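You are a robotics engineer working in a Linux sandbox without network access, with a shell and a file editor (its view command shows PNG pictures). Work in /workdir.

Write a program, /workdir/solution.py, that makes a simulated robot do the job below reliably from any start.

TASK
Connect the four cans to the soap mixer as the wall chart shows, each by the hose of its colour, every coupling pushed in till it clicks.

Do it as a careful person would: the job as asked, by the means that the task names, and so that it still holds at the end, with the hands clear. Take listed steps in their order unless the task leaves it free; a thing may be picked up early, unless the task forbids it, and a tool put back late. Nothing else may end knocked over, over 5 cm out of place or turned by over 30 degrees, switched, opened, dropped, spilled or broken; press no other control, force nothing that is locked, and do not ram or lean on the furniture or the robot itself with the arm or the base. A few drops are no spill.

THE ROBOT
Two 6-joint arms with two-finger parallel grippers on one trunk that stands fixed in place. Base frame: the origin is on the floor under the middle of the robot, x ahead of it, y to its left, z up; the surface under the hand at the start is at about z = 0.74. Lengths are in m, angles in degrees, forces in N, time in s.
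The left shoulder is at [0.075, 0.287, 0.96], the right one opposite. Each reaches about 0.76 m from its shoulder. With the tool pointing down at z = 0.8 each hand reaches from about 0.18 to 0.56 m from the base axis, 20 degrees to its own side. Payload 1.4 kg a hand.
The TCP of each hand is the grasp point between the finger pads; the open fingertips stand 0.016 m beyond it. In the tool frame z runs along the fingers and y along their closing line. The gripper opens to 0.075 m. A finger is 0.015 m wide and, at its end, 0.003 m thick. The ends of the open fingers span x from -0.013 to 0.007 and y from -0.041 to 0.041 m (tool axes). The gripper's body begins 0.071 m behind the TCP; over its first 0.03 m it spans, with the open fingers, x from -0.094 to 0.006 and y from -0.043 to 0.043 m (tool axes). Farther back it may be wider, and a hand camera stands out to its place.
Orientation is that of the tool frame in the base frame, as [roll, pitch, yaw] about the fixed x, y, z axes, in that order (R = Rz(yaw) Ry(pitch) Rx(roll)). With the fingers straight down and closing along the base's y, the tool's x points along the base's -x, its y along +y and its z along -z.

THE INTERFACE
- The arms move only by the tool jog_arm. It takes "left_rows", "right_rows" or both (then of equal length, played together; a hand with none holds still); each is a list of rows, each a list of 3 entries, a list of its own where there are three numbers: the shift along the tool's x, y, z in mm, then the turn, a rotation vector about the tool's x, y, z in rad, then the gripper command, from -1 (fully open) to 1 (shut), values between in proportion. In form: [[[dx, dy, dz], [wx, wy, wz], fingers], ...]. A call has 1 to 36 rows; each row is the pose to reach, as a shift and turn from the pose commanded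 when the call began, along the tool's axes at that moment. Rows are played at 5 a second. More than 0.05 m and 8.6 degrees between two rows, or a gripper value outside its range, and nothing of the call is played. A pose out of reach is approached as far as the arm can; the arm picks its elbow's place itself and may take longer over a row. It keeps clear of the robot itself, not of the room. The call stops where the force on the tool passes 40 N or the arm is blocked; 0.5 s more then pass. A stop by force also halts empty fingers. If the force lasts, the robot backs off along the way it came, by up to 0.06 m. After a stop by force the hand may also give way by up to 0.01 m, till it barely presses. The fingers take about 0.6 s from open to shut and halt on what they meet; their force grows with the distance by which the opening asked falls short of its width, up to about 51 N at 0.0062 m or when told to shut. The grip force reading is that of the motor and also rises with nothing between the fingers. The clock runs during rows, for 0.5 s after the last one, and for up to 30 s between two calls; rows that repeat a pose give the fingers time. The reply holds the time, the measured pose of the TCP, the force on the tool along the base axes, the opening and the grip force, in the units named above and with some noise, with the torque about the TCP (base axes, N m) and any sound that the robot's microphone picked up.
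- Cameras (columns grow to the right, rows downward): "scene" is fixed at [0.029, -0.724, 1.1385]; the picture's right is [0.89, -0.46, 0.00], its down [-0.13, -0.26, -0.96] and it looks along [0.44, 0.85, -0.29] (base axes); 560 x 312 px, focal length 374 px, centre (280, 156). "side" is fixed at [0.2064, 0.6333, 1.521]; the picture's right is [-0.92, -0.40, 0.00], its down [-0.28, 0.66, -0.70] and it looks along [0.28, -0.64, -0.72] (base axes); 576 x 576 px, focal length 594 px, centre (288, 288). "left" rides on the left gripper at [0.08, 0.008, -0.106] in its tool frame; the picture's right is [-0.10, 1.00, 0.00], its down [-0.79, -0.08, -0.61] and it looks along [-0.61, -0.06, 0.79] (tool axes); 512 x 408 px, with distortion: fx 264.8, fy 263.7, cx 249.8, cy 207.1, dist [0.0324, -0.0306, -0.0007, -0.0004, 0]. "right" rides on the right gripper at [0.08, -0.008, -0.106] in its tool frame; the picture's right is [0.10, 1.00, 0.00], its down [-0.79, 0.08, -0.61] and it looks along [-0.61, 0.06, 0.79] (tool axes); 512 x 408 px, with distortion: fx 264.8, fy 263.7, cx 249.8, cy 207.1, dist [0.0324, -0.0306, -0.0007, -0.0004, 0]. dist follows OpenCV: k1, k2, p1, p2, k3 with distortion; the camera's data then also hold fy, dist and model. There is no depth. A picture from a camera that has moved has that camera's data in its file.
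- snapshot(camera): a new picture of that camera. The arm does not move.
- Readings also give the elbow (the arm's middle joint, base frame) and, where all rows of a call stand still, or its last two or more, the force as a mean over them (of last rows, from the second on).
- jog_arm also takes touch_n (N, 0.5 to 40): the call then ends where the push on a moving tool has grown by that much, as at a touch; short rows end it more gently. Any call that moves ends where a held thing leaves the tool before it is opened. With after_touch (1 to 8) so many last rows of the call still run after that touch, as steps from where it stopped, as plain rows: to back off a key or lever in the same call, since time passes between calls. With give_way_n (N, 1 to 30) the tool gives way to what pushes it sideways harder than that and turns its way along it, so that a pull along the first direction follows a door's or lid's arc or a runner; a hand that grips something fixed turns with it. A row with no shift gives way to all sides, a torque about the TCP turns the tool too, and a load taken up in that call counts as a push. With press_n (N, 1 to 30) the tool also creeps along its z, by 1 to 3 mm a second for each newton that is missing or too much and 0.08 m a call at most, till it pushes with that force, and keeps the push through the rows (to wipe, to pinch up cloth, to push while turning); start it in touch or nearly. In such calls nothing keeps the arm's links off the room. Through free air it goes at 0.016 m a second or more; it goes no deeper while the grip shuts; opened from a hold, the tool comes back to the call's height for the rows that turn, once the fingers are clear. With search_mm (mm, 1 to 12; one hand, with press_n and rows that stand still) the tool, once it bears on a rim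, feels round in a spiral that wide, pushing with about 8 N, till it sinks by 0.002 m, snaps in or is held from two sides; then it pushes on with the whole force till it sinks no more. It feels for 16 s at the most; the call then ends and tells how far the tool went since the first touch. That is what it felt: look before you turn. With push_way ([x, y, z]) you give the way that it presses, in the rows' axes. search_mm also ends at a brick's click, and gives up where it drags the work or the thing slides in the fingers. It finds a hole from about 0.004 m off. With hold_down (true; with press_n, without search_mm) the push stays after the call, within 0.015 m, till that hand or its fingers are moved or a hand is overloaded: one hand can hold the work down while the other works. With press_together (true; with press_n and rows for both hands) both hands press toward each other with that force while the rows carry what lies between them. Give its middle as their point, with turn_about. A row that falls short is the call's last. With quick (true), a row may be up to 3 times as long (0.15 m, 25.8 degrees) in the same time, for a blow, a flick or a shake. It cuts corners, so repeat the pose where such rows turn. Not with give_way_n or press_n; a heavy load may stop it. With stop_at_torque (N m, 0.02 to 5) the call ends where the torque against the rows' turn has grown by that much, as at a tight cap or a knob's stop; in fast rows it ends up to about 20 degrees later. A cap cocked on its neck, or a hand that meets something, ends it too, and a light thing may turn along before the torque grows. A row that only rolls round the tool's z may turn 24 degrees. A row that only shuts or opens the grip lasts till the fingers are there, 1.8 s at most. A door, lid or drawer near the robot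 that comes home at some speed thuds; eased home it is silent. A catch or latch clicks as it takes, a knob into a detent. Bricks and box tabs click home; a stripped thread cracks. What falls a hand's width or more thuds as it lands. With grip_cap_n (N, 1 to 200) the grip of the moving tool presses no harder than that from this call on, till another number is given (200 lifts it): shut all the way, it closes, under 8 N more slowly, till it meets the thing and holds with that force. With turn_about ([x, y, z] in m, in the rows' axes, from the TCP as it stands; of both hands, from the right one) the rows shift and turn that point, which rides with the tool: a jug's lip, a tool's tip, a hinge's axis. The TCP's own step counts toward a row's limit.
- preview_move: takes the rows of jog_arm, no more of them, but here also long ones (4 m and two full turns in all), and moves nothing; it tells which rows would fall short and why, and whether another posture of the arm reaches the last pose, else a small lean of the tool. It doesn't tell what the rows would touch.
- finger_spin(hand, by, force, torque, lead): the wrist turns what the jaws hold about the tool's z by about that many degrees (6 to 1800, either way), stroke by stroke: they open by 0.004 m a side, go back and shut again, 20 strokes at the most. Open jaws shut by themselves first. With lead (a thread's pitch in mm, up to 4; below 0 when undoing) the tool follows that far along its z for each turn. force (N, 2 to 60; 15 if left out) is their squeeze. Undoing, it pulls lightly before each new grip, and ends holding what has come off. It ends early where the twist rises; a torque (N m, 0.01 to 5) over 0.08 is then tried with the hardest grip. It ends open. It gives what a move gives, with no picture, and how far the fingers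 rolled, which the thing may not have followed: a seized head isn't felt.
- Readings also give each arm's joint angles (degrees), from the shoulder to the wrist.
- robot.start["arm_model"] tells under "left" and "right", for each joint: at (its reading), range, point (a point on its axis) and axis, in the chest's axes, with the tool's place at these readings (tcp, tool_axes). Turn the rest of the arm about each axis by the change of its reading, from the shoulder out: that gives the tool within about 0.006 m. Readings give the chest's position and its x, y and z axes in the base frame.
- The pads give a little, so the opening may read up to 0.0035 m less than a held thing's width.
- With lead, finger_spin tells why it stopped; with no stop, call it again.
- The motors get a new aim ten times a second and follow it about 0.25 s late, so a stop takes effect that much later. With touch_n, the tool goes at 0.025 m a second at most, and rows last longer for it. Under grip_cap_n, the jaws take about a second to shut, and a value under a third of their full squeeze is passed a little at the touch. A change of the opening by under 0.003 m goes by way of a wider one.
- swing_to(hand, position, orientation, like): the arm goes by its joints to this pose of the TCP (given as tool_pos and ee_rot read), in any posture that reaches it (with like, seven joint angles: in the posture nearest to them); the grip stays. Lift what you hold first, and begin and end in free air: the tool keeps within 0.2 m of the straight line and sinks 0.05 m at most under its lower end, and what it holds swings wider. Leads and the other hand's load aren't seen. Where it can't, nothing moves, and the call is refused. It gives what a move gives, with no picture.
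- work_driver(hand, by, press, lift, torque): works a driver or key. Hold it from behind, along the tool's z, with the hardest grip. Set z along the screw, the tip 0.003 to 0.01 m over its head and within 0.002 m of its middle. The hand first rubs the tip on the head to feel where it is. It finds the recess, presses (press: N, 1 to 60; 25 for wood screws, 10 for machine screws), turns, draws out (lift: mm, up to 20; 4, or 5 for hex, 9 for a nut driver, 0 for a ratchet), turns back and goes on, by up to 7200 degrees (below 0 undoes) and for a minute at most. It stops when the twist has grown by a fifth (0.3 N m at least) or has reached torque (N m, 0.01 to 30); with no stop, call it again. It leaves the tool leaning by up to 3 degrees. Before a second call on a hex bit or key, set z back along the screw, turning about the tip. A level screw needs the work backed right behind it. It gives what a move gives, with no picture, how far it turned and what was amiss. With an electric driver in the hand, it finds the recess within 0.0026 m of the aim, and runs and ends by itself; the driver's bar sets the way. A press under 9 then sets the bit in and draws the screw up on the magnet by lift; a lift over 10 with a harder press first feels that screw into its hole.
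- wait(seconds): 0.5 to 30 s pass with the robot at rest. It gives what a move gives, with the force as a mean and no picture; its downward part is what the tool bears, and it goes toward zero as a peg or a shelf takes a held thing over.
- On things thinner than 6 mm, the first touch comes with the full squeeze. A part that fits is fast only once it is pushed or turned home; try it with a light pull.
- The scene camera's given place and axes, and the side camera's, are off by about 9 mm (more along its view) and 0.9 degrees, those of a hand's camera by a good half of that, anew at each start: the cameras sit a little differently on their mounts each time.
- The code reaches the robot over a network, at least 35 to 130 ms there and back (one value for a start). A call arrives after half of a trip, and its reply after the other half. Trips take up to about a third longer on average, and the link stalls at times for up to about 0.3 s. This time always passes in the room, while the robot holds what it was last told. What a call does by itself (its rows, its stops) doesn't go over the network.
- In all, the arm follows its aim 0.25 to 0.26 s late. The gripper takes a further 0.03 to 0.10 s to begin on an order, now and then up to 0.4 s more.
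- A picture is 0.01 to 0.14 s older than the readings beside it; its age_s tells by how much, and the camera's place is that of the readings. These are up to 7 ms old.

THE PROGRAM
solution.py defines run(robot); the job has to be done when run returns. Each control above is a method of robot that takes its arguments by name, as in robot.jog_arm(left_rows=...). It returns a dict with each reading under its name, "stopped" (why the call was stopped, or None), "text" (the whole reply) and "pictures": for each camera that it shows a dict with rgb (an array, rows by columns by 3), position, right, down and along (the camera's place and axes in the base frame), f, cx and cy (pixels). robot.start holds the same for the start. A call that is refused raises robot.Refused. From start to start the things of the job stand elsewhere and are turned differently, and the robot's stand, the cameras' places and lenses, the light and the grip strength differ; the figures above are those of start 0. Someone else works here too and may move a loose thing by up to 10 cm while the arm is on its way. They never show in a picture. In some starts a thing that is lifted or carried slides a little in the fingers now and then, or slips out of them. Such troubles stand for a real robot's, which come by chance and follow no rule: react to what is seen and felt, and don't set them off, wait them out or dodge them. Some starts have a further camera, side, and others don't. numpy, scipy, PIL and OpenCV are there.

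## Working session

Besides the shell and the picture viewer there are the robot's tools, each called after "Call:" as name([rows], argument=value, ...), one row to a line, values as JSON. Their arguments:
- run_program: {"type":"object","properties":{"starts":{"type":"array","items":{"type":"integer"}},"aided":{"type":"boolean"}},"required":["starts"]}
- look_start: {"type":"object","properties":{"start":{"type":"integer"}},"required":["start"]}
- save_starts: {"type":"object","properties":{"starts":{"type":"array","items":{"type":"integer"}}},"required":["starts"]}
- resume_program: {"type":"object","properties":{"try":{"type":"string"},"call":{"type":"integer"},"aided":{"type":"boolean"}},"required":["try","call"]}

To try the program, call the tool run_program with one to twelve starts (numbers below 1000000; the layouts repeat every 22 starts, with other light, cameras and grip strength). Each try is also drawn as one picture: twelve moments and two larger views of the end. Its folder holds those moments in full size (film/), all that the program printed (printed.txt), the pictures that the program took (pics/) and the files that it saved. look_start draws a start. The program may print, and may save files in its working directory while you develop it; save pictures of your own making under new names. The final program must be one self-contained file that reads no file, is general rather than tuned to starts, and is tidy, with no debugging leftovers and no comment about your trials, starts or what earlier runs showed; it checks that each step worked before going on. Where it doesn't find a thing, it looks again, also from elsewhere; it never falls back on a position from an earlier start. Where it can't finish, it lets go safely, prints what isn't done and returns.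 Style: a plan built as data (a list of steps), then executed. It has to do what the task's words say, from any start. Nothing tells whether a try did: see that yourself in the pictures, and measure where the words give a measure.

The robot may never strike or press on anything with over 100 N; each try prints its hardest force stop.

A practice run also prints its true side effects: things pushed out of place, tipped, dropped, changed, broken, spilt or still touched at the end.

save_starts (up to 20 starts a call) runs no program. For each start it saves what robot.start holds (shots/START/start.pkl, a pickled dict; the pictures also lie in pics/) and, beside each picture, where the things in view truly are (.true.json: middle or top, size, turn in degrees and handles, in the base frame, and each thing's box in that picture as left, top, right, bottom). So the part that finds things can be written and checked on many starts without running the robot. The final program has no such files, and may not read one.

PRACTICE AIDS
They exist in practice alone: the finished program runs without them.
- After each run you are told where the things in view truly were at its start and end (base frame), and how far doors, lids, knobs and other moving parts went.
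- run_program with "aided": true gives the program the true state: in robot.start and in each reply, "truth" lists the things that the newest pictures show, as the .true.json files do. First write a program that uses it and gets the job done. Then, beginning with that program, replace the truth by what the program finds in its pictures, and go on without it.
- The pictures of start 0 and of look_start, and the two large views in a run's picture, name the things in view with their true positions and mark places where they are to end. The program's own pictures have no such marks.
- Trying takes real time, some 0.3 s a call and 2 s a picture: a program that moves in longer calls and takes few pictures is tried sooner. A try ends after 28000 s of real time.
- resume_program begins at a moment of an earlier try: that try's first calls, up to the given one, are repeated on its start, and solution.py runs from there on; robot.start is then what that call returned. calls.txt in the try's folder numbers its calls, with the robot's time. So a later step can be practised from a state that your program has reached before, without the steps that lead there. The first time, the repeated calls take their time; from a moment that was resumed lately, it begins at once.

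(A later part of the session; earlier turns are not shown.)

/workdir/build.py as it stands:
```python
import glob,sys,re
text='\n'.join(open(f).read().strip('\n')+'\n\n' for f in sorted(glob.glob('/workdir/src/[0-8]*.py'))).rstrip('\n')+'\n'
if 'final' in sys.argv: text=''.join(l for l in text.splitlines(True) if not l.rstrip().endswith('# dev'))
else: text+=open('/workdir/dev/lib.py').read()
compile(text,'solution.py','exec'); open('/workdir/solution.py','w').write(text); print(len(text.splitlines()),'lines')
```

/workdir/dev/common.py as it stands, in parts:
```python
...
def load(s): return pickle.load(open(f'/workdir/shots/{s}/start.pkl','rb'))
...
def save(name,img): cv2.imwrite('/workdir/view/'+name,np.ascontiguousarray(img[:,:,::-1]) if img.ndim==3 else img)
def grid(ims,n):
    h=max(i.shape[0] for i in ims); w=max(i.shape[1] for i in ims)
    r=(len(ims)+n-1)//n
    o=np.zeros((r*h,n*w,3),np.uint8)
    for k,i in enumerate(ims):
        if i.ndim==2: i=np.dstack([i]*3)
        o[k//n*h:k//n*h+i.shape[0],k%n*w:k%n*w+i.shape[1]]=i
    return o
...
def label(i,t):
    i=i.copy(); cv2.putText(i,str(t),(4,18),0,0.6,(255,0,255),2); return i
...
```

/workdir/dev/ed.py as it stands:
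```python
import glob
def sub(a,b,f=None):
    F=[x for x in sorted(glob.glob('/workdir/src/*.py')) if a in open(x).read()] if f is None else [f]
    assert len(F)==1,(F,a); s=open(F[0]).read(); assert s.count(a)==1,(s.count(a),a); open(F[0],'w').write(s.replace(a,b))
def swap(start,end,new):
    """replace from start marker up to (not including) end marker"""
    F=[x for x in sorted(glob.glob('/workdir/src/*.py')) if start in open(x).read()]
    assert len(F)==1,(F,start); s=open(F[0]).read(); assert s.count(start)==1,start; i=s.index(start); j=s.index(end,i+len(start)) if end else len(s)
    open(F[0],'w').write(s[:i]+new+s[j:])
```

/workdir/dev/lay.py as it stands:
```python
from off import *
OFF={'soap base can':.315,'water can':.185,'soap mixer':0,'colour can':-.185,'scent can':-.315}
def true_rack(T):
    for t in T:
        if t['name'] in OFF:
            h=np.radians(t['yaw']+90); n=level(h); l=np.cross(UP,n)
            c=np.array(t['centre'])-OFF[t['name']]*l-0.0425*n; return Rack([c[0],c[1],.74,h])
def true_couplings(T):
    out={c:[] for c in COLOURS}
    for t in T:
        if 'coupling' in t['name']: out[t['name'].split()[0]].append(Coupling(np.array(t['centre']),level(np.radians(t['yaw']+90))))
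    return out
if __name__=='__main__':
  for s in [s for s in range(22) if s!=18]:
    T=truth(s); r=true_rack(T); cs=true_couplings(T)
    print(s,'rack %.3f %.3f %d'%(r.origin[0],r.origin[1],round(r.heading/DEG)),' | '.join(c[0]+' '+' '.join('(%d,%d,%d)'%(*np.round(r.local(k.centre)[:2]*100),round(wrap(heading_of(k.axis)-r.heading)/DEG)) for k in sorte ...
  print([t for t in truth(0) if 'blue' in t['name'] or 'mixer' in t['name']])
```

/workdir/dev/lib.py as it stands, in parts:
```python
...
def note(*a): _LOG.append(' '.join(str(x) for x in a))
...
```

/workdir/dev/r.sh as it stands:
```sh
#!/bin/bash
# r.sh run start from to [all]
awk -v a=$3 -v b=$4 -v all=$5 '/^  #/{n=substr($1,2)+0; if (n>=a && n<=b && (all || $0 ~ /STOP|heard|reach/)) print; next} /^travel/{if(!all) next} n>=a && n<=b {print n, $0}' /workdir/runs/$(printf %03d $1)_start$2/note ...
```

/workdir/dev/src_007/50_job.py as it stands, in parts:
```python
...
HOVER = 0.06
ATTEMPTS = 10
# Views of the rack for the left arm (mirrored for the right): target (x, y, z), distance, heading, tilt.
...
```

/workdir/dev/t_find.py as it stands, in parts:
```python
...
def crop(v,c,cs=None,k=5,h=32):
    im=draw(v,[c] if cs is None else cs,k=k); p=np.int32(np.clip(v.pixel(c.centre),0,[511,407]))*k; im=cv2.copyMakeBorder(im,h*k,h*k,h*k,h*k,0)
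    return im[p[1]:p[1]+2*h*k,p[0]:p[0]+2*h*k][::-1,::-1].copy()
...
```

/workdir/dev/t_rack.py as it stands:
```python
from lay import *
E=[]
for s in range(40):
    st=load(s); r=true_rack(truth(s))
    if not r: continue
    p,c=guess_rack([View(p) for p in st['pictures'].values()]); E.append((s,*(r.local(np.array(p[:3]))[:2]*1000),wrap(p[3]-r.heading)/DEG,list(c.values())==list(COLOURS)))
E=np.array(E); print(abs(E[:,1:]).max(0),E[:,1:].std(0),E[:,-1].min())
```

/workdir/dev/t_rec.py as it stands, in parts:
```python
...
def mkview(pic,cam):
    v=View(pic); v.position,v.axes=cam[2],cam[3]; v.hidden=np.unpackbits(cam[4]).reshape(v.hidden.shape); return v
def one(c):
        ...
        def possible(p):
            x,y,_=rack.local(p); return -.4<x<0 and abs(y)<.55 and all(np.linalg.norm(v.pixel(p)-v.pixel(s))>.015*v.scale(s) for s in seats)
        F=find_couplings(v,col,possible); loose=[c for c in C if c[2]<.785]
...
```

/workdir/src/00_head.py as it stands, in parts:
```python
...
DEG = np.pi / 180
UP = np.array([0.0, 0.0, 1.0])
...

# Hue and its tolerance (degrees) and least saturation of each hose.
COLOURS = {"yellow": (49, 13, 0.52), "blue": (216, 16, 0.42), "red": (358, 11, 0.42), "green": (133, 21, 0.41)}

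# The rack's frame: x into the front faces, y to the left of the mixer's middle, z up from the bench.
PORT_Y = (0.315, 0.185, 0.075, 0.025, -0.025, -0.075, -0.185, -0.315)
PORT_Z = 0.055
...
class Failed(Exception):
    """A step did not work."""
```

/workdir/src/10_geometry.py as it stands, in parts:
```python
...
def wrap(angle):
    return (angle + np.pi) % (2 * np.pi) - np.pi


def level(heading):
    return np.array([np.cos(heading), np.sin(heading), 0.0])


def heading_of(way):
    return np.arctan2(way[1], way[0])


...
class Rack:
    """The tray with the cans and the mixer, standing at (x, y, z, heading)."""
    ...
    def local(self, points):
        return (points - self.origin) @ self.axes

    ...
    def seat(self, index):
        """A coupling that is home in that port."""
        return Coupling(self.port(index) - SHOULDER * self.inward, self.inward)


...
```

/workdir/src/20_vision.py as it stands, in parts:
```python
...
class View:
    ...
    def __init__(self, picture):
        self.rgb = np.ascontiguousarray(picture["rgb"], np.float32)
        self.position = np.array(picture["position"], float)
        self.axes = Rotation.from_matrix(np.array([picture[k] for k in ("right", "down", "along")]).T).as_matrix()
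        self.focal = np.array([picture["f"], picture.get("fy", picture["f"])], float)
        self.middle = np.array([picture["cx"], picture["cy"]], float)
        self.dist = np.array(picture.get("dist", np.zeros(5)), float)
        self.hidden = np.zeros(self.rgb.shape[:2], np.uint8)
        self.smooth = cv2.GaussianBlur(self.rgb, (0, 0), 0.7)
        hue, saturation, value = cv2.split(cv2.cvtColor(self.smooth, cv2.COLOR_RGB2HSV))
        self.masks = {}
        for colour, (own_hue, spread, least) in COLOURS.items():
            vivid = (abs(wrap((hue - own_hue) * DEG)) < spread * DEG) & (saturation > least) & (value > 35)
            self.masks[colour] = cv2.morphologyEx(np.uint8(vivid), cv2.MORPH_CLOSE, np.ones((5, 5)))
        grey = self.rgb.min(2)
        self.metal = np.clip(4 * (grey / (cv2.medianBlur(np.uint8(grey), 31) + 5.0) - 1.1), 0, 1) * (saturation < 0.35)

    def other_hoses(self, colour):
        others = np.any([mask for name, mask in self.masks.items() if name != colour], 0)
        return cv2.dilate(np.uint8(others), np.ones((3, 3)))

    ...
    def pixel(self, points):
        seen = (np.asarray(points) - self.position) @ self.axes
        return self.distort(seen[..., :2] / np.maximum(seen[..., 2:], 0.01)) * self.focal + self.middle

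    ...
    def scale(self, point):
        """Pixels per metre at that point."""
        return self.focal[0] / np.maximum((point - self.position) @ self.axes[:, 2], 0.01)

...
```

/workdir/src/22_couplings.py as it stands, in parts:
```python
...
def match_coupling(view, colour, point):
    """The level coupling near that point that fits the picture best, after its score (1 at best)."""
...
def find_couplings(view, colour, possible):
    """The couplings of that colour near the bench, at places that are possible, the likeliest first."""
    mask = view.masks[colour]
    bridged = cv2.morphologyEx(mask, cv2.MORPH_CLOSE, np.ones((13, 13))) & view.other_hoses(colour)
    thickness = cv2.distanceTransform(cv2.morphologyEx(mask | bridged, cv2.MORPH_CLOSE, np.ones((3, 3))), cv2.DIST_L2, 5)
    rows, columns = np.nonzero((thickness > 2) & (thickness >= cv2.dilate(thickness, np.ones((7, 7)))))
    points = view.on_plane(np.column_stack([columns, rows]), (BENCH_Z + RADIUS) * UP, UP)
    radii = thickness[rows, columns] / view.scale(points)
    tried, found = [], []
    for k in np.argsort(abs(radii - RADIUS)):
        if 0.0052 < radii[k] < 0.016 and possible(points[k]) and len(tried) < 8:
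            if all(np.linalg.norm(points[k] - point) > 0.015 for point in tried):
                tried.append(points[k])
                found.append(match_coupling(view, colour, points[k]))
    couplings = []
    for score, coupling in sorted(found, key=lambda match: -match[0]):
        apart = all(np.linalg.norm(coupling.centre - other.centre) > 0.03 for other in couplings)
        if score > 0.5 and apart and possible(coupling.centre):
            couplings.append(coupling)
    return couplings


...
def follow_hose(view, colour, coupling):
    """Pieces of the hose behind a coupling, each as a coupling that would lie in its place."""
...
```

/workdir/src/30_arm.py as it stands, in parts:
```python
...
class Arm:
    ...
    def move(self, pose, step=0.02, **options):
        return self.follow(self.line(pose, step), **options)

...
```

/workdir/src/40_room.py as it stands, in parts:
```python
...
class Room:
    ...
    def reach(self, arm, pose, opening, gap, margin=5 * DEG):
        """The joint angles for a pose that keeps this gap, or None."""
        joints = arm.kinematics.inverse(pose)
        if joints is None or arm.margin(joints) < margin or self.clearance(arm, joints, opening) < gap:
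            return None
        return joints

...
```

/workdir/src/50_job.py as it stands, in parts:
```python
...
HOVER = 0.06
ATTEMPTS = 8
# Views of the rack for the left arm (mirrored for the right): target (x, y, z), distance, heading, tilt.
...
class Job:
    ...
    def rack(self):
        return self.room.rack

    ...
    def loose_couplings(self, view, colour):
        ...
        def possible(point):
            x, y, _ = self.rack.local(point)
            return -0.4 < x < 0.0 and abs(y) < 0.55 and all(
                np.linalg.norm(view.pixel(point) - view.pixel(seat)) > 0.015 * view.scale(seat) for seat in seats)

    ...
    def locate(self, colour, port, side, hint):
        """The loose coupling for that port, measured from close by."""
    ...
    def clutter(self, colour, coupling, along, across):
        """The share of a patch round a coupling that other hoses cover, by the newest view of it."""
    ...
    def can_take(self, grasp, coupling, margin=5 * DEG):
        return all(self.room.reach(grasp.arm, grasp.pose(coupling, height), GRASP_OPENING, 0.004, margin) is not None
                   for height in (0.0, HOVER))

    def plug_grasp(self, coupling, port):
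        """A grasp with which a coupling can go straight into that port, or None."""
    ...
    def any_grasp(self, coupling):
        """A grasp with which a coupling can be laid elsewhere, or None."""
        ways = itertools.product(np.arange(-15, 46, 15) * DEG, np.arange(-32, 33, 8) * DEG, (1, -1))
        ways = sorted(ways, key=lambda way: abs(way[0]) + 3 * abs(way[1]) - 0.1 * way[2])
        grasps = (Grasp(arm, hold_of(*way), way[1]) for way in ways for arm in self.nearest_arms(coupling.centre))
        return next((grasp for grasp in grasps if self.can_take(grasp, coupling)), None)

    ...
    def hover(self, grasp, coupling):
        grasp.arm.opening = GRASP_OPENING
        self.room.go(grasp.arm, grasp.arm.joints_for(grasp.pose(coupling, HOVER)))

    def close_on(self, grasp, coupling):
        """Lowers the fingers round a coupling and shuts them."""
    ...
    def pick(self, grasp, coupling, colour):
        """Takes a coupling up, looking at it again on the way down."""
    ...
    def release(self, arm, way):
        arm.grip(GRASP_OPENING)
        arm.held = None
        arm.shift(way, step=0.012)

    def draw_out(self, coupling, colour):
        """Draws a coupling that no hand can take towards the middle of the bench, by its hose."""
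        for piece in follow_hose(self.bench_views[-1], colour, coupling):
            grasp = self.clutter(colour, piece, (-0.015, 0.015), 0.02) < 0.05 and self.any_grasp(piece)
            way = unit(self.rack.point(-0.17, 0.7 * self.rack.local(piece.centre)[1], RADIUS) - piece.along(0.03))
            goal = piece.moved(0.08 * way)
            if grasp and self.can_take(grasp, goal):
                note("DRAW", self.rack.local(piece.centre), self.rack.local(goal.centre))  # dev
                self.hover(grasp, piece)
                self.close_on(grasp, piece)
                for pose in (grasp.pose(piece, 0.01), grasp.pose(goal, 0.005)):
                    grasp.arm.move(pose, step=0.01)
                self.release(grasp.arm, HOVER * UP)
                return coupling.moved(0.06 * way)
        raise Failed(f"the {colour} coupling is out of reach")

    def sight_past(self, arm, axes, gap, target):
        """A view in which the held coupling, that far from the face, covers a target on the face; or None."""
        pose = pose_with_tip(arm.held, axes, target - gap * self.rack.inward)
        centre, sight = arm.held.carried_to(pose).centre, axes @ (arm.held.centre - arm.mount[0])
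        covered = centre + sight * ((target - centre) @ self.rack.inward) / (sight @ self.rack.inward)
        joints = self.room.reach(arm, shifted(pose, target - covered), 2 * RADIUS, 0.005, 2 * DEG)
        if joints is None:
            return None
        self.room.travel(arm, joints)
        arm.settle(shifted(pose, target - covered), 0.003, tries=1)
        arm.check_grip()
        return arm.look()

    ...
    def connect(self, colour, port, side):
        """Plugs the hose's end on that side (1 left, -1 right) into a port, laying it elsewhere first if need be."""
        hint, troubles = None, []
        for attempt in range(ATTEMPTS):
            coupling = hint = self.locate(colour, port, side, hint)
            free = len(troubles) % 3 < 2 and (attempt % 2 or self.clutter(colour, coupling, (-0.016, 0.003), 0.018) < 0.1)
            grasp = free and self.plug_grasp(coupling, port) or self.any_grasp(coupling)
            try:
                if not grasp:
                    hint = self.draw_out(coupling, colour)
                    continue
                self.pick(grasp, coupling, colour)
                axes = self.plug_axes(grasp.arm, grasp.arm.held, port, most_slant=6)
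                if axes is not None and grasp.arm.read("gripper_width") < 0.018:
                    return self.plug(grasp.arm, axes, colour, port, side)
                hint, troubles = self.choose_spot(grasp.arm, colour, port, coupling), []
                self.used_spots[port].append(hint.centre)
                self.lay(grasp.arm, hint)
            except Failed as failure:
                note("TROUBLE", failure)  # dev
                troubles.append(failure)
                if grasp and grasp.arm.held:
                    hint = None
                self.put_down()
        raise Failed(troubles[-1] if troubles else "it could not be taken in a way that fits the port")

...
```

```bash
cd /workdir/dev && ./r.sh 14 6 352 420 | grep -v " P " | head -70; ./r.sh 14 6 372 378 1
```

```text
 #354 l 2 [-8.3 0. 3.6] [0.4803, -0.1796, 0.7979] F [-20.8, 11.1, 2.9] w 0.0163 {'heard': 'snap'}
357 STEP plug the red hose into the mixer
367 located err [5.3 -0.1 0.1] dh 0.4 pitch 0.8/0 q 0.81
367 GRASP red left tilt 0 way 1 roll 0 [-0.164 0.255 0.011] 91
372 hover err [3.2 -1.6 -2.8] dh -0.5 pitch -0.2/0 q 0.85
374 hover err [2.5 -1.5 -2.1] dh -0.6 pitch -0.2/0 q 0.80
 #377 l 4 [0. -0. -0.] [0.3495, 0.2482, 0.759] F [-2.5, 1.4, 11.4] w 0.0163 STOP  40 N (the readings are from after the stop) {}
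377 gripped 0.0163 off plan [1.374 18.057 -6.474]
378 TROUBLE the coupling is not between the left fingers
388 located err [8.3 -1.4 -1.8] dh -0.6 pitch -1.9/0 q 0.93
388 GRASP red right tilt 45 way 1 roll 0 [-0.193 0.249 0.009] 109
392 hover err [8.2 -1.1 0.9] dh -0.1 pitch 0.5/0 q 0.73
394 hover err [6.7 -1. 1.4] dh 0.1 pitch 1.8/0 q 0.66
397 gripped 0.0163 off plan [-1.439 -0.072 -0.699]
404 mouth [-0. 1.417 0.951]
407 kept err [6.5 -0.2 -1.3] dh -9.4 pitch 2.0/6
407 disc 0.41 [(7.5, 11), (20.5, 44)]
407 in hand err [6.6 0.2 -1.3] dh -9.4 pitch 8.2/6 tip change [-0.207 0.4 2.829]
 #418 r 2 [-12.2 0.5 7.] [0.4842, 0.0665, 0.8054] F [-17.2, -0.7, -2.3] w 0.0163 {'heard': 'snap', }
 #372 snapshot left
372 hover err [3.2 -1.6 -2.8] dh -0.5 pitch -0.2/0 q 0.85
 #373 l 3 [3.3 -2.2 28.] [0.3325, 0.2513, 0.7722] F [0.4, -0.6, 2.0] w 0.0305 
 #374 snapshot left
374 hover err [2.5 -1.5 -2.1] dh -0.6 pitch -0.2/0 q 0.80
 #375 l 2 [2. 0.2 1.9] [0.3327, 0.2492, 0.7693] F [-0.3, 1.0, 2.7] w 0.0305 
 #376 l 5 [0.6 -0.5 17.1] [0.3363, 0.2488, 0.752] F [-1.9, 0.5, 3.7] w 0.0307 
 #377 l 4 [0. -0. -0.] [0.3495, 0.2482, 0.759] F [-2.5, 1.4, 11.4] w 0.0163 STOP  40 N (the readings are from after the stop) {}
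377 gripped 0.0163 off plan [1.374 18.057 -6.474]
 #378 l 6 [-3.6 16.4 -53.3] [0.3359, 0.2491, 0.8092] F [2.9, 2.3, -3.3] w 0.0038 {}
378 TROUBLE the coupling is not between the left fingers
```

```bash
cd /workdir/dev && cp ../view/a.png ../view/c.png; grep -c "" ../runs/014_start6/notes.txt; tail -32 ../runs/014_start6/notes.txt | grep -E "snap|seat"; python3 show.py 14 -p -n3 6: 367 374 388 421-440
```

```text
747
  #418 r 2 [-12.2   0.5   7. ]  t 665.6 [0.4842, 0.0665, 0.8054] F [-17.2, -0.7, -2.3] w 0.0163  {'heard': 'snap', 'stops so far': '1, the hardest at 40 N'}
  #425 snapshot left
     seat err [ 3.2  3.2 -5. ] dh -2.3 pitch -0.2/0 0 q 0.82 [-0.276 -1.468 -3.03 ]
     seat err [ 4.3  2.7 -0.6] dh 0.2 pitch 0.4/1 1 q 0.78 [3.155 1.935 1.328]
  #427 snapshot left
     seat err [ 1.9  1.4 -3.1] dh -4.1 pitch -0.2/2 2 q 1.00 [ 0.865 -0.288 -2.197]
     seat err [ 2.4  1.1 -4.5] dh -0.1 pitch -0.2/1 3 q 1.00 [ 1.484 -0.742 -2.535]
     seat err [ 2.3  0.3 -5.4] dh -0.2 pitch -0.6/0 4 q 0.98 [ 0.512 -1.535 -3.516]
     seat err [ 1.9  0.2 -4.2] dh -0.4 pitch -0.3/1 5 q 1.00 [ 1.146 -1.631 -2.304]
  #430 snapshot right
     seat err [3.7 2.1 0.4] dh 1.0 pitch 0.4/2 6 q 0.78 [3.088 0.25  1.296]
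     seat err [ 4.3  2.1 -1.6] dh 0.5 pitch 0.1/1 7 q 0.77 [2.822 0.31  0.298]
```

View /workdir/view/a.png

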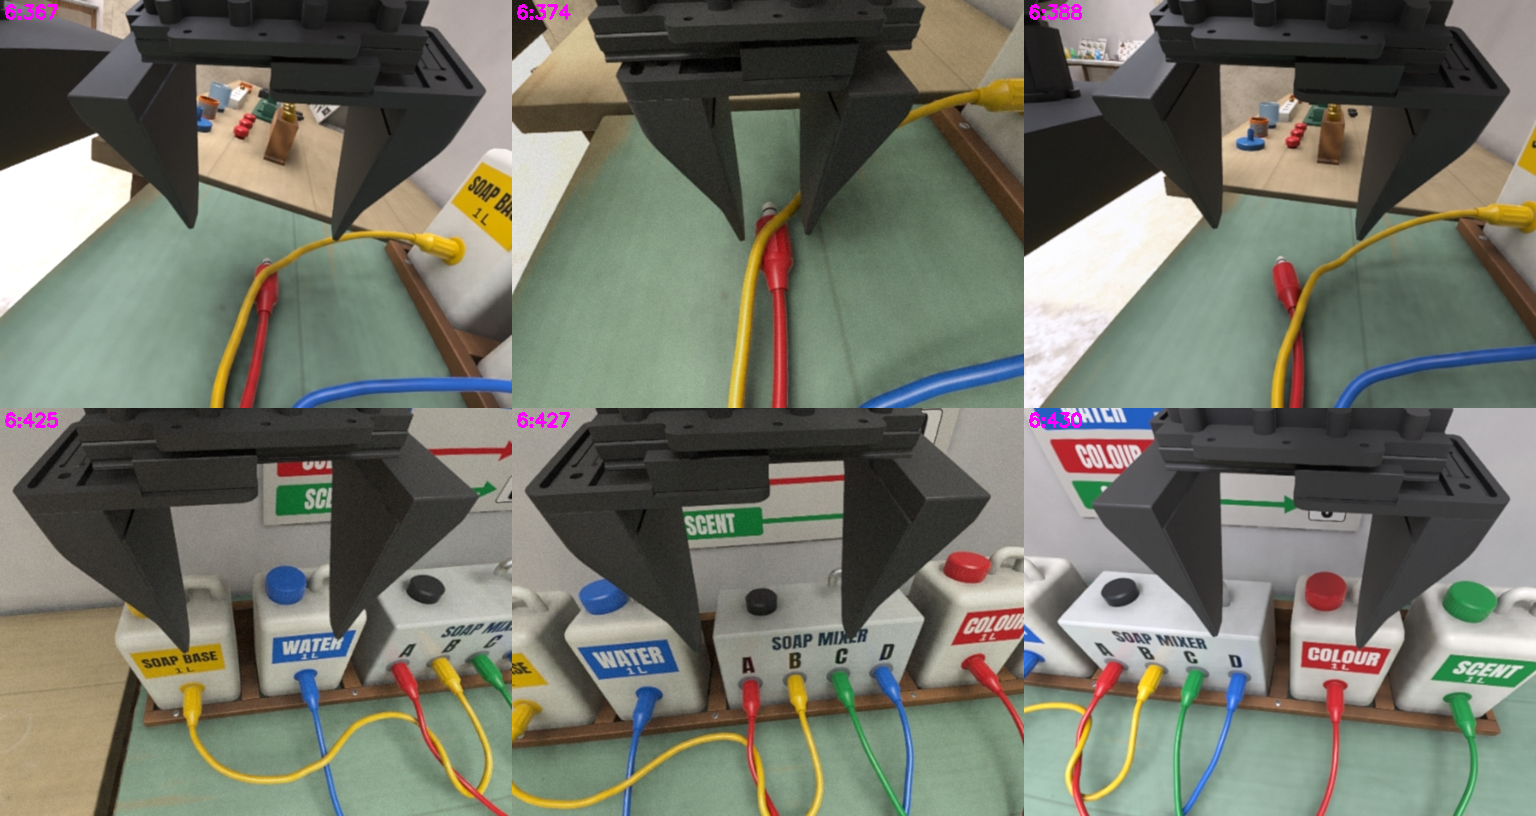

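View /workdir/view/c.png

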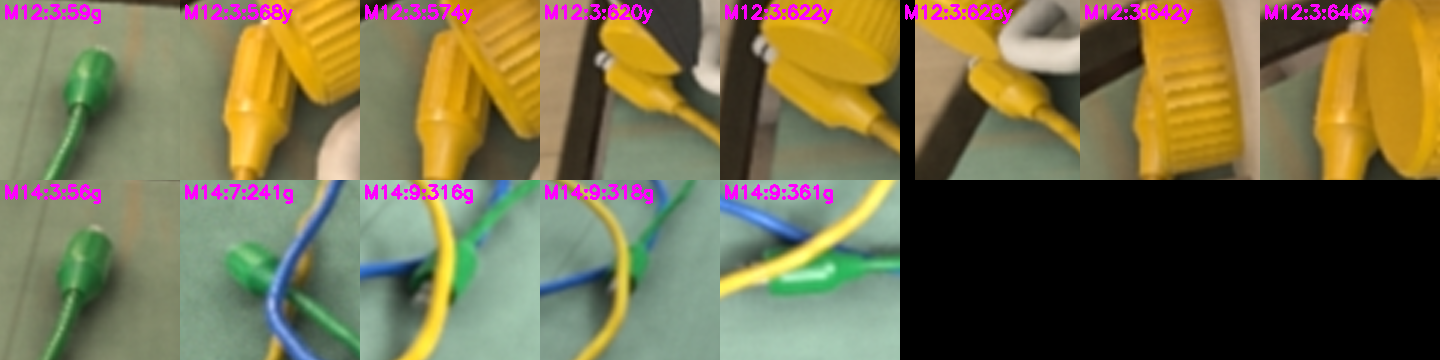

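```bash
cd /workdir/dev && cat > t_m.py <<'E'
from t_rec import *
for key,pic,cam,T,o,h in pickle.load(open('/tmp/rec.pkl','rb')):
    if key in((14,3,56),(14,9,361),(14,7,241)):
        v=mkview(pic,cam); rack=Rack([*o,h])
        for t in T:
            if 'green' in t['name']:
                c=np.array(t['centre']); sc,m=match_coupling(v,'green',c); print(key,rack.local(c).round(3),v.pixel(c).round(),v.scale(c).round(),sc,[v.pixel(rack.seat(k).centre).round() for k in (4,7)],[rack.local(f.centre).round(3) for f in find_couplings(v,'green',lambda p:True)])
E
python3 t_m.py
```

```text
(14, 3, 56) [-0.109  0.282  0.009] [244. 200.] 861.0 0.509963 [array([-1731., -2547.]), array([-1387., -6234.])] []
(14, 3, 56) [-0.114 -0.227  0.009] [ 1090. -6016.] 26480.0 0.21153845 [array([-1731., -2547.]), array([-1387., -6234.])] []
(14, 7, 241) [-0.194  0.129  0.01 ] [412. 193.] 742.0 0.49130028 [array([233., 216.]), array([-118.,   30.])] [array([-0.205,  0.999,  0.009])]
(14, 7, 241) [-0.012 -0.315  0.055] [-118.   31.] 1884.0 0.21153848 [array([233., 216.]), array([-118.,   30.])] [array([-0.205,  0.999,  0.009])]
(14, 9, 361) [-0.177  0.113  0.01 ] [212. 101.] 787.0 0.47315773 [array([138., 227.]), array([-37., 240.])] []
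(14, 9, 361) [-0.014 -0.315  0.055] [-37. 240.] 626.0 0.21153845 [array([138., 227.]), array([-37., 240.])] []
```

```bash
cd /workdir/dev && cat > t_m.py <<'E'
from t_rec import *
ims=[]
for key,pic,cam,T,o,h in pickle.load(open('/tmp/rec.pkl','rb')):
    if key in((14,3,56),(14,9,361),(14,7,241),(14,9,203),(12,1,142),(14,7,188)):
        v=mkview(pic,cam); rack=Rack([*o,h])
        for t in T:
            if 'green' in t['name'] and t['centre'][2]<.78:
                c=np.array(t['centre']); sc,m=match_coupling(v,'green',c); ims.append(label(crop(v,m,k=4,h=30),'%.2f'%sc))
                v.rgb=np.float32(np.dstack([v.masks['green']*200,v.metal*200,v.other_hoses('green')*200])); ims.append(crop(v,m,k=4,h=30))
save('a.png',grid(ims,6))
E
python3 t_m.py
```

```text
(no output)
```

View /workdir/view/a.png

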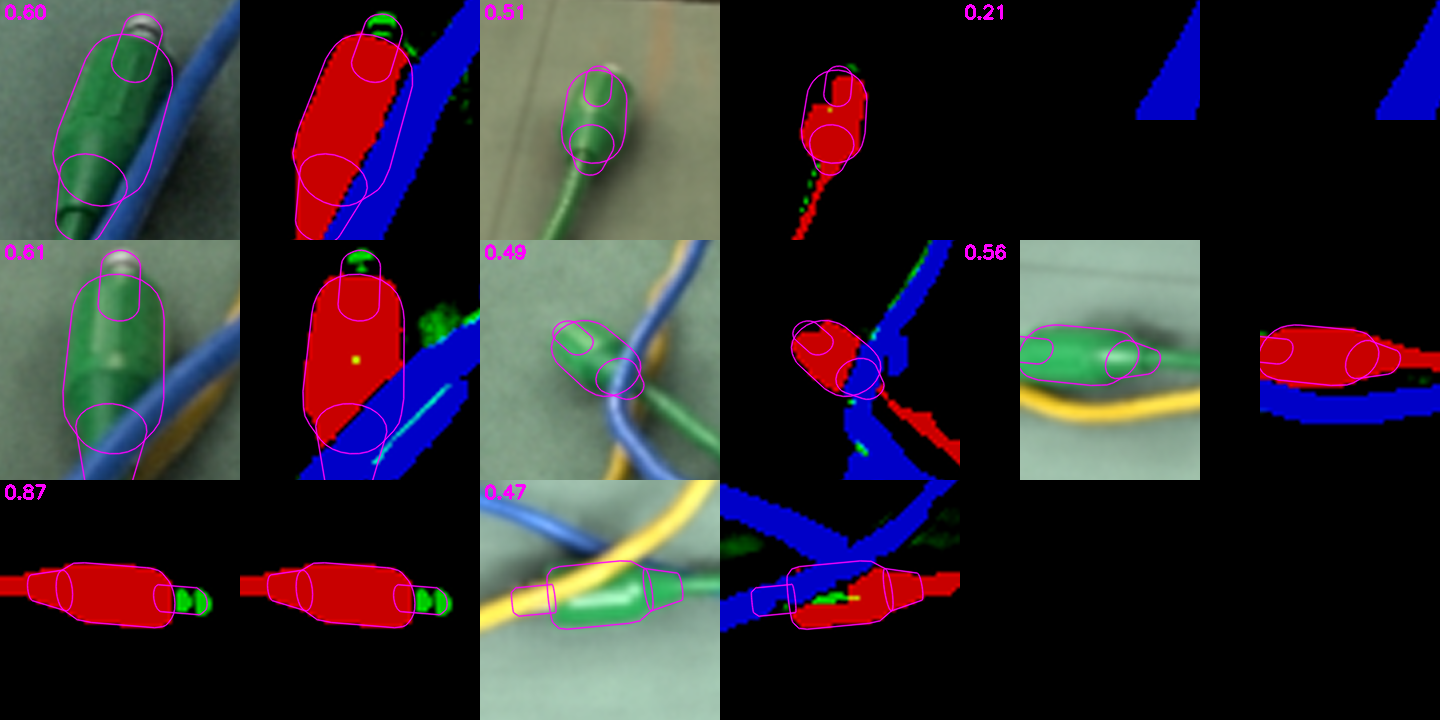

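```bash
cd /workdir/dev && python3 - <<'E'
from ed import *
sub('"green": (133, 21, 0.41)','"green": (133, 21, 0.38)')
sub('"red": (358, 11, 0.42)','"red": (359, 10, 0.42)')
sub("if score > 0.5 and apart","if score > 0.46 and apart")
sub("return -0.4 < x < 0.0 and abs(y)","return -0.4 < x < -0.01 and abs(y)")
E
sed -i 's/return -.4<x<0 and/return -.4<x<-.01 and/' t_rec.py; python3 t_rec.py
```

```text
362 views {'ok': 558, 'M': 9, 'F': 16} 81.94013738632202
```

View /workdir/view/b.png

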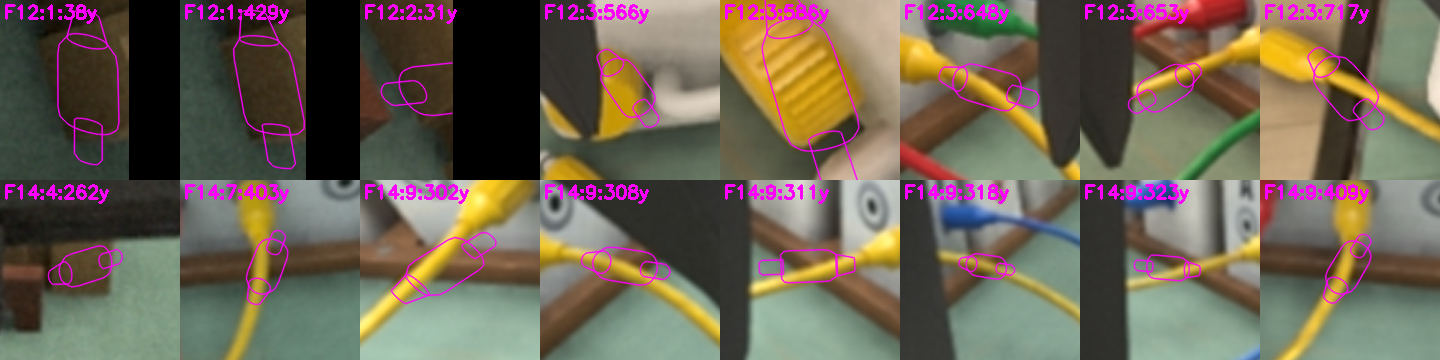

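```bash
cd /workdir/dev && python3 - <<'E'
from ed import *
swap("# Hue and its tolerance","\n# The rack's frame",'''# Each hose's hue and its tolerance (degrees), least saturation, and least brightness as a share of the picture's.
COLOURS = {"yellow": (49, 13, 0.52, 0.85), "blue": (216, 16, 0.42, 0.3),
           "red": (359, 10, 0.42, 0.3), "green": (133, 21, 0.38, 0.3)}
''')
sub('''        for colour, (own_hue, spread, least) in COLOURS.items():
            vivid = (abs(wrap((hue - own_hue) * DEG)) < spread * DEG) & (saturation > least) & (value > 35)
''','''        for colour, (own_hue, spread, palest, darkest) in COLOURS.items():
            vivid = (saturation > palest) & (value > darkest * np.median(value))
            vivid &= abs(wrap((hue - own_hue) * DEG)) < spread * DEG
''')
E
python3 t_rec.py; python3 t_rack.py
```

```text
362 views {'ok': 560, 'M': 7, 'F': 6} 74.05464172363281
[14.5 15.   3.   1. ] [6.3428 8.8532 1.0714 0.    ] 1.0
```

View /workdir/view/b.png

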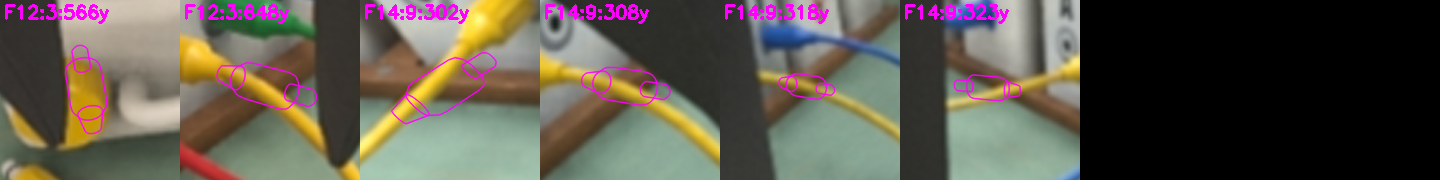

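```bash
cd /workdir/dev && python3 - <<'E'
from ed import *
swap("    def draw_out(self, coupling, colour):","    def sight_past(",'''    def draw_out(self, coupling, colour):
        """Draws a coupling by its hose to where it lies free and in reach. Returns it there, or None."""
        def cost(way):
            moved = coupling.moved(0.75 * way)
            x, y, _ = self.rack.local(moved.centre)
            return self.clutter(colour, moved, (-0.02, 0.035), 0.025) + np.hypot(x + 0.17, 0.3 * y) + 0.5 * way @ coupling.axis

        ways = sorted((0.08 * level(heading_of(-coupling.axis) + turn * DEG) for turn in range(-75, 76, 25)), key=cost)
        for piece in follow_hose(self.bench_views[-1], colour, coupling):
            grasp = self.clutter(colour, piece, (-0.02, 0.008), 0.02) < 0.03 and self.any_grasp(piece)
            for way in ways[:3] if grasp else []:
                if self.can_take(grasp, piece.moved(way)):
                    note("DRAW", self.rack.local(coupling.centre), self.rack.local(piece.centre), way @ self.rack.axes)  # dev
                    self.hover(grasp, piece)
                    self.close_on(grasp, piece.moved(-0.002 * UP))
                    for pose in (grasp.pose(piece, 0.005), grasp.pose(piece.moved(way), 0.005)):
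                        grasp.arm.move(pose, step=0.01)
                    self.release(grasp.arm, HOVER * UP)
                    return coupling.moved(0.75 * way)
        return None

''')
swap("        hint, troubles = None, []\n","                self.pick(grasp, coupling, colour)",'''        hint, troubles, draws = None, [], 0
        for _ in range(ATTEMPTS):
            coupling = hint = self.locate(colour, port, side, hint)
            covered = self.clutter(colour, coupling, (-0.016, 0.025), 0.017) > 0.06
            grasp = len(troubles) % 3 < 2 and self.plug_grasp(coupling, port) or self.any_grasp(coupling)
            try:
                drawn = (not grasp or covered and draws < 2) and self.draw_out(coupling, colour)
                if drawn:
                    hint, draws = drawn, draws + 1
                    continue
                if not grasp:
                    raise Failed(f"the {colour} coupling is out of reach")
''')
sub("ATTEMPTS = 8","ATTEMPTS = 10")
E
cd .. && python3 build.py
```

```text
1575 lines
```

Call:
run_program(starts=[6,10,11,17], aided=true)

```text
start 6: the program ran to its end; ended at 606 s after 386 calls; force stops 0; side effects: none; picture: runs/015_start6/film.png
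truly, at the start (base frame, m): yellow hose middle [0.281, 0.067, 0.744]; yellow coupling middle [0.246, 0.319, 0.749], turned 5.0 degrees; yellow coupling middle [0.316, -0.186, 0.749], turned -172.0 degrees; blue hose middle [0.433, 0.009, 0.744]; blue coupling middle [0.451, 0.265, 0.749], turned -4.0 degrees; blue coupling middle [0.414, -0.246, 0.749], turned 176.0 degrees; red hose middle [0.263, 0.023, 0.746]; red coupling middle [0.312, 0.274, 0.749], turned -7.0 degrees; red coupling middle [0.229, -0.232, 0.749], turned 174.0 degrees; green hose middle [0.356, -0.068, 0.744]; green coupling middle [0.327, 0.187, 0.749], turned 7.0 degrees; green coupling middle [0.387, -0.323, 0.749], turned -173.0 degrees; water can middle [0.537, 0.18, 0.83], turned -90.0 degrees; colour can middle [0.537, -0.19, 0.83], turned -90.0 degrees; soap mixer middle [0.538, -0.005, 0.826], turned -90.0 degrees; scent can middle [0.537, -0.32, 0.83], turned -90.0 degrees
truly, at the end (base frame, m): yellow hose middle [0.368, 0.17, 0.767]; yellow coupling middle [0.482, 0.31, 0.795], turned -90.0 degrees; yellow coupling middle [0.481, 0.02, 0.795], turned -90.0 degrees; blue hose middle [0.363, 0.035, 0.765]; blue coupling middle [0.48, 0.177, 0.795], turned -88.0 degrees; blue coupling middle [0.482, -0.08, 0.795], turned -90.0 degrees; red hose middle [0.364, -0.053, 0.765]; red coupling middle [0.482, 0.07, 0.795], turned -90.0 degrees; red coupling middle [0.482, -0.19, 0.794], turned -91.0 degrees; green hose middle [0.37, -0.169, 0.762]; green coupling middle [0.482, -0.03, 0.795], turned -90.0 degrees; green coupling middle [0.482, -0.32, 0.795], turned -90.0 degrees; mould side middle [0.405, -0.515, 0.768], turned 180.0 degrees; yoke middle [0.395, -0.465, 0.755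], turned -90.0 degrees; mould side middle [0.405, -0.565, 0.768], turned 0.0 degrees; strainer lid middle [0.173, 0.595, 0.758], turned -90.0 degrees
calls 387 snaps 8 troubles 1 pops 0 lays 2 cpu 27

start 10: the program ran to its end; ended at 601 s after 409 calls; force stops 0; side effects: none; picture: runs/015_start10/film.png
truly, at the start (base frame, m): yellow hose middle [0.366, 0.087, 0.744]; yellow coupling middle [0.363, 0.343, 0.749], turned 1.0 degrees; yellow coupling middle [0.369, -0.17, 0.749], turned -179.0 degrees; blue hose middle [0.476, -0.001, 0.744]; blue coupling middle [0.477, 0.256, 0.749], turned 0.0 degrees; blue coupling middle [0.476, -0.258, 0.749], turned 180.0 degrees; red hose middle [0.303, -0.031, 0.744]; red coupling middle [0.325, 0.224, 0.749], turned -5.0 degrees; red coupling middle [0.282, -0.287, 0.749], turned 175.0 degrees; green hose middle [0.417, -0.033, 0.744]; green coupling middle [0.403, 0.223, 0.749], turned 3.0 degrees; green coupling middle [0.431, -0.289, 0.749], turned -177.0 degrees; colour can middle [0.587, -0.19, 0.83], turned -90.0 degrees; soap mixer middle [0.588, -0.005, 0.826], turned -90.0 degrees; scent can middle [0.587, -0.32, 0.83], turned -90.0 degrees; water can middle [0.587, 0.18, 0.83], turned -90.0 degrees
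truly, at the end (base frame, m): yellow hose middle [0.418, 0.171, 0.765]; yellow coupling middle [0.532, 0.31, 0.795], turned -89.0 degrees; yellow coupling middle [0.532, 0.02, 0.794], turned -90.0 degrees; blue hose middle [0.414, 0.056, 0.764]; blue coupling middle [0.532, 0.18, 0.795], turned -89.0 degrees; blue coupling middle [0.532, -0.08, 0.795], turned -90.0 degrees; red hose middle [0.413, -0.052, 0.766]; red coupling middle [0.532, 0.07, 0.794], turned -90.0 degrees; red coupling middle [0.532, -0.189, 0.795], turned -92.0 degrees; green hose middle [0.42, -0.169, 0.763]; green coupling middle [0.532, -0.03, 0.795], turned -91.0 degrees; green coupling middle [0.532, -0.32, 0.795], turned -90.0 degrees; strainer lid middle [0.223, 0.595, 0.758], turned -90.0 degrees; yoke middle [0.445, -0.465, 0.755], turned -90.0 degrees; mould side middle [0.455, -0.515, 0.768], turned 180.0 degrees; mould side middle [0.455, -0.565, 0.768], turned 0.0 degrees
calls 410 snaps 8 troubles 2 pops 0 lays 2 cpu 28

start 11: the program ran to its end; ended at 605 s after 382 calls; force stops 0; side effects: none; picture: runs/015_start11/film.png
truly, at the start (base frame, m): yellow hose middle [0.405, 0.024, 0.744]; yellow coupling middle [0.432, 0.279, 0.749], turned -6.0 degrees; yellow coupling middle [0.377, -0.231, 0.749], turned 174.0 degrees; blue hose middle [0.458, -0.145, 0.744]; blue coupling middle [0.432, 0.109, 0.749], turned 5.0 degrees; blue coupling middle [0.48, -0.4, 0.749], turned -175.0 degrees; red hose middle [0.31, -0.021, 0.744]; red coupling middle [0.312, 0.236, 0.749], turned 0.0 degrees; red coupling middle [0.308, -0.277, 0.749], turned 180.0 degrees; green hose middle [0.477, -0.074, 0.746]; green coupling middle [0.493, 0.175, 0.749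], turned 19.0 degrees; green coupling middle [0.397, -0.317, 0.749], turned 162.0 degrees; filling spout middle [0.38, 0.527, 0.793], turned -90.0 degrees; soap base can middle [0.587, 0.26, 0.83], turned -90.0 degrees; filling spout middle [0.38, 0.575, 0.793], turned -90.0 degrees; strainer lid middle [0.223, 0.545, 0.758], turned -90.0 degrees
truly, at the end (base frame, m): yellow hose middle [0.418, 0.123, 0.767]; yellow coupling middle [0.532, 0.26, 0.795], turned -90.0 degrees; yellow coupling middle [0.532, -0.03, 0.795], turned -91.0 degrees; blue hose middle [0.416, 0.012, 0.762]; blue coupling middle [0.532, 0.13, 0.795], turned -90.0 degrees; blue coupling middle [0.532, -0.13, 0.795], turned -90.0 degrees; red hose middle [0.413, -0.102, 0.766]; red coupling middle [0.532, 0.02, 0.795], turned -90.0 degrees; red coupling middle [0.532, -0.239, 0.795], turned -90.0 degrees; green hose middle [0.423, -0.204, 0.763]; green coupling middle [0.531, -0.08, 0.794], turned -91.0 degrees; green coupling middle [0.531, -0.368, 0.795], turned -93.0 degrees; filling spout middle [0.38, 0.527, 0.793], turned -90.0 degrees; filling spout middle [0.38, 0.575, 0.793], turned -90.0 degrees; strainer lid middle [0.223, 0.545, 0.758], turned -90.0 degrees; filling spout middle [0.38, 0.623, 0.793], turned -90.0 degrees
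calls 383 snaps 8 troubles 0 pops 0 lays 2 cpu 28

start 17: the program ran to its end; ended at 620 s after 388 calls; force stops 0; side effects: none; picture: runs/015_start17/film.png
truly, at the start (base frame, m): yellow hose middle [0.307, 0.049, 0.744]; yellow coupling middle [0.306, 0.306, 0.749], turned 0.0 degrees; yellow coupling middle [0.308, -0.208, 0.749], turned -180.0 degrees; blue hose middle [0.436, 0.052, 0.744]; blue coupling middle [0.449, 0.308, 0.749], turned -3.0 degrees; blue coupling middle [0.423, -0.204, 0.749], turned 178.0 degrees; red hose middle [0.247, 0.0, 0.744]; red coupling middle [0.252, 0.256, 0.749], turned -1.0 degrees; red coupling middle [0.241, -0.257, 0.749], turned 179.0 degrees; green hose middle [0.401, 0.14, 0.744]; green coupling middle [0.357, 0.393, 0.749], turned 10.0 degrees; green coupling middle [0.464, -0.109, 0.75], turned -156.0 degrees; scent can middle [0.537, -0.27, 0.83], turned -90.0 degrees; yoke middle [0.395, -0.415, 0.755], turned -90.0 degrees; mould side middle [0.405, -0.465, 0.768], turned 180.0 degrees; colour can middle [0.537, -0.14, 0.83], turned -90.0 degrees
truly, at the end (base frame, m): yellow hose middle [0.368, 0.222, 0.765]; yellow coupling middle [0.482, 0.36, 0.794], turned -90.0 degrees; yellow coupling middle [0.482, 0.07, 0.794], turned -90.0 degrees; blue hose middle [0.364, 0.108, 0.764]; blue coupling middle [0.482, 0.231, 0.795], turned -90.0 degrees; blue coupling middle [0.482, -0.03, 0.795], turned -90.0 degrees; red hose middle [0.363, -0.003, 0.766]; red coupling middle [0.482, 0.12, 0.795], turned -89.0 degrees; red coupling middle [0.482, -0.14, 0.794], turned -91.0 degrees; green hose middle [0.369, -0.12, 0.762]; green coupling middle [0.482, 0.02, 0.795], turned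 -90.0 degrees; green coupling middle [0.482, -0.27, 0.794], turned -89.0 degrees; filling spout middle [0.33, 0.627, 0.793], turned -90.0 degrees; mould side middle [0.405, -0.465, 0.768], turned 180.0 degrees; mould side middle [0.405, -0.515, 0.768], turned 0.0 degrees; yoke middle [0.395, -0.415, 0.755], turned -90.0 degrees
calls 389 snaps 8 troubles 1 pops 0 lays 3 cpu 28
```

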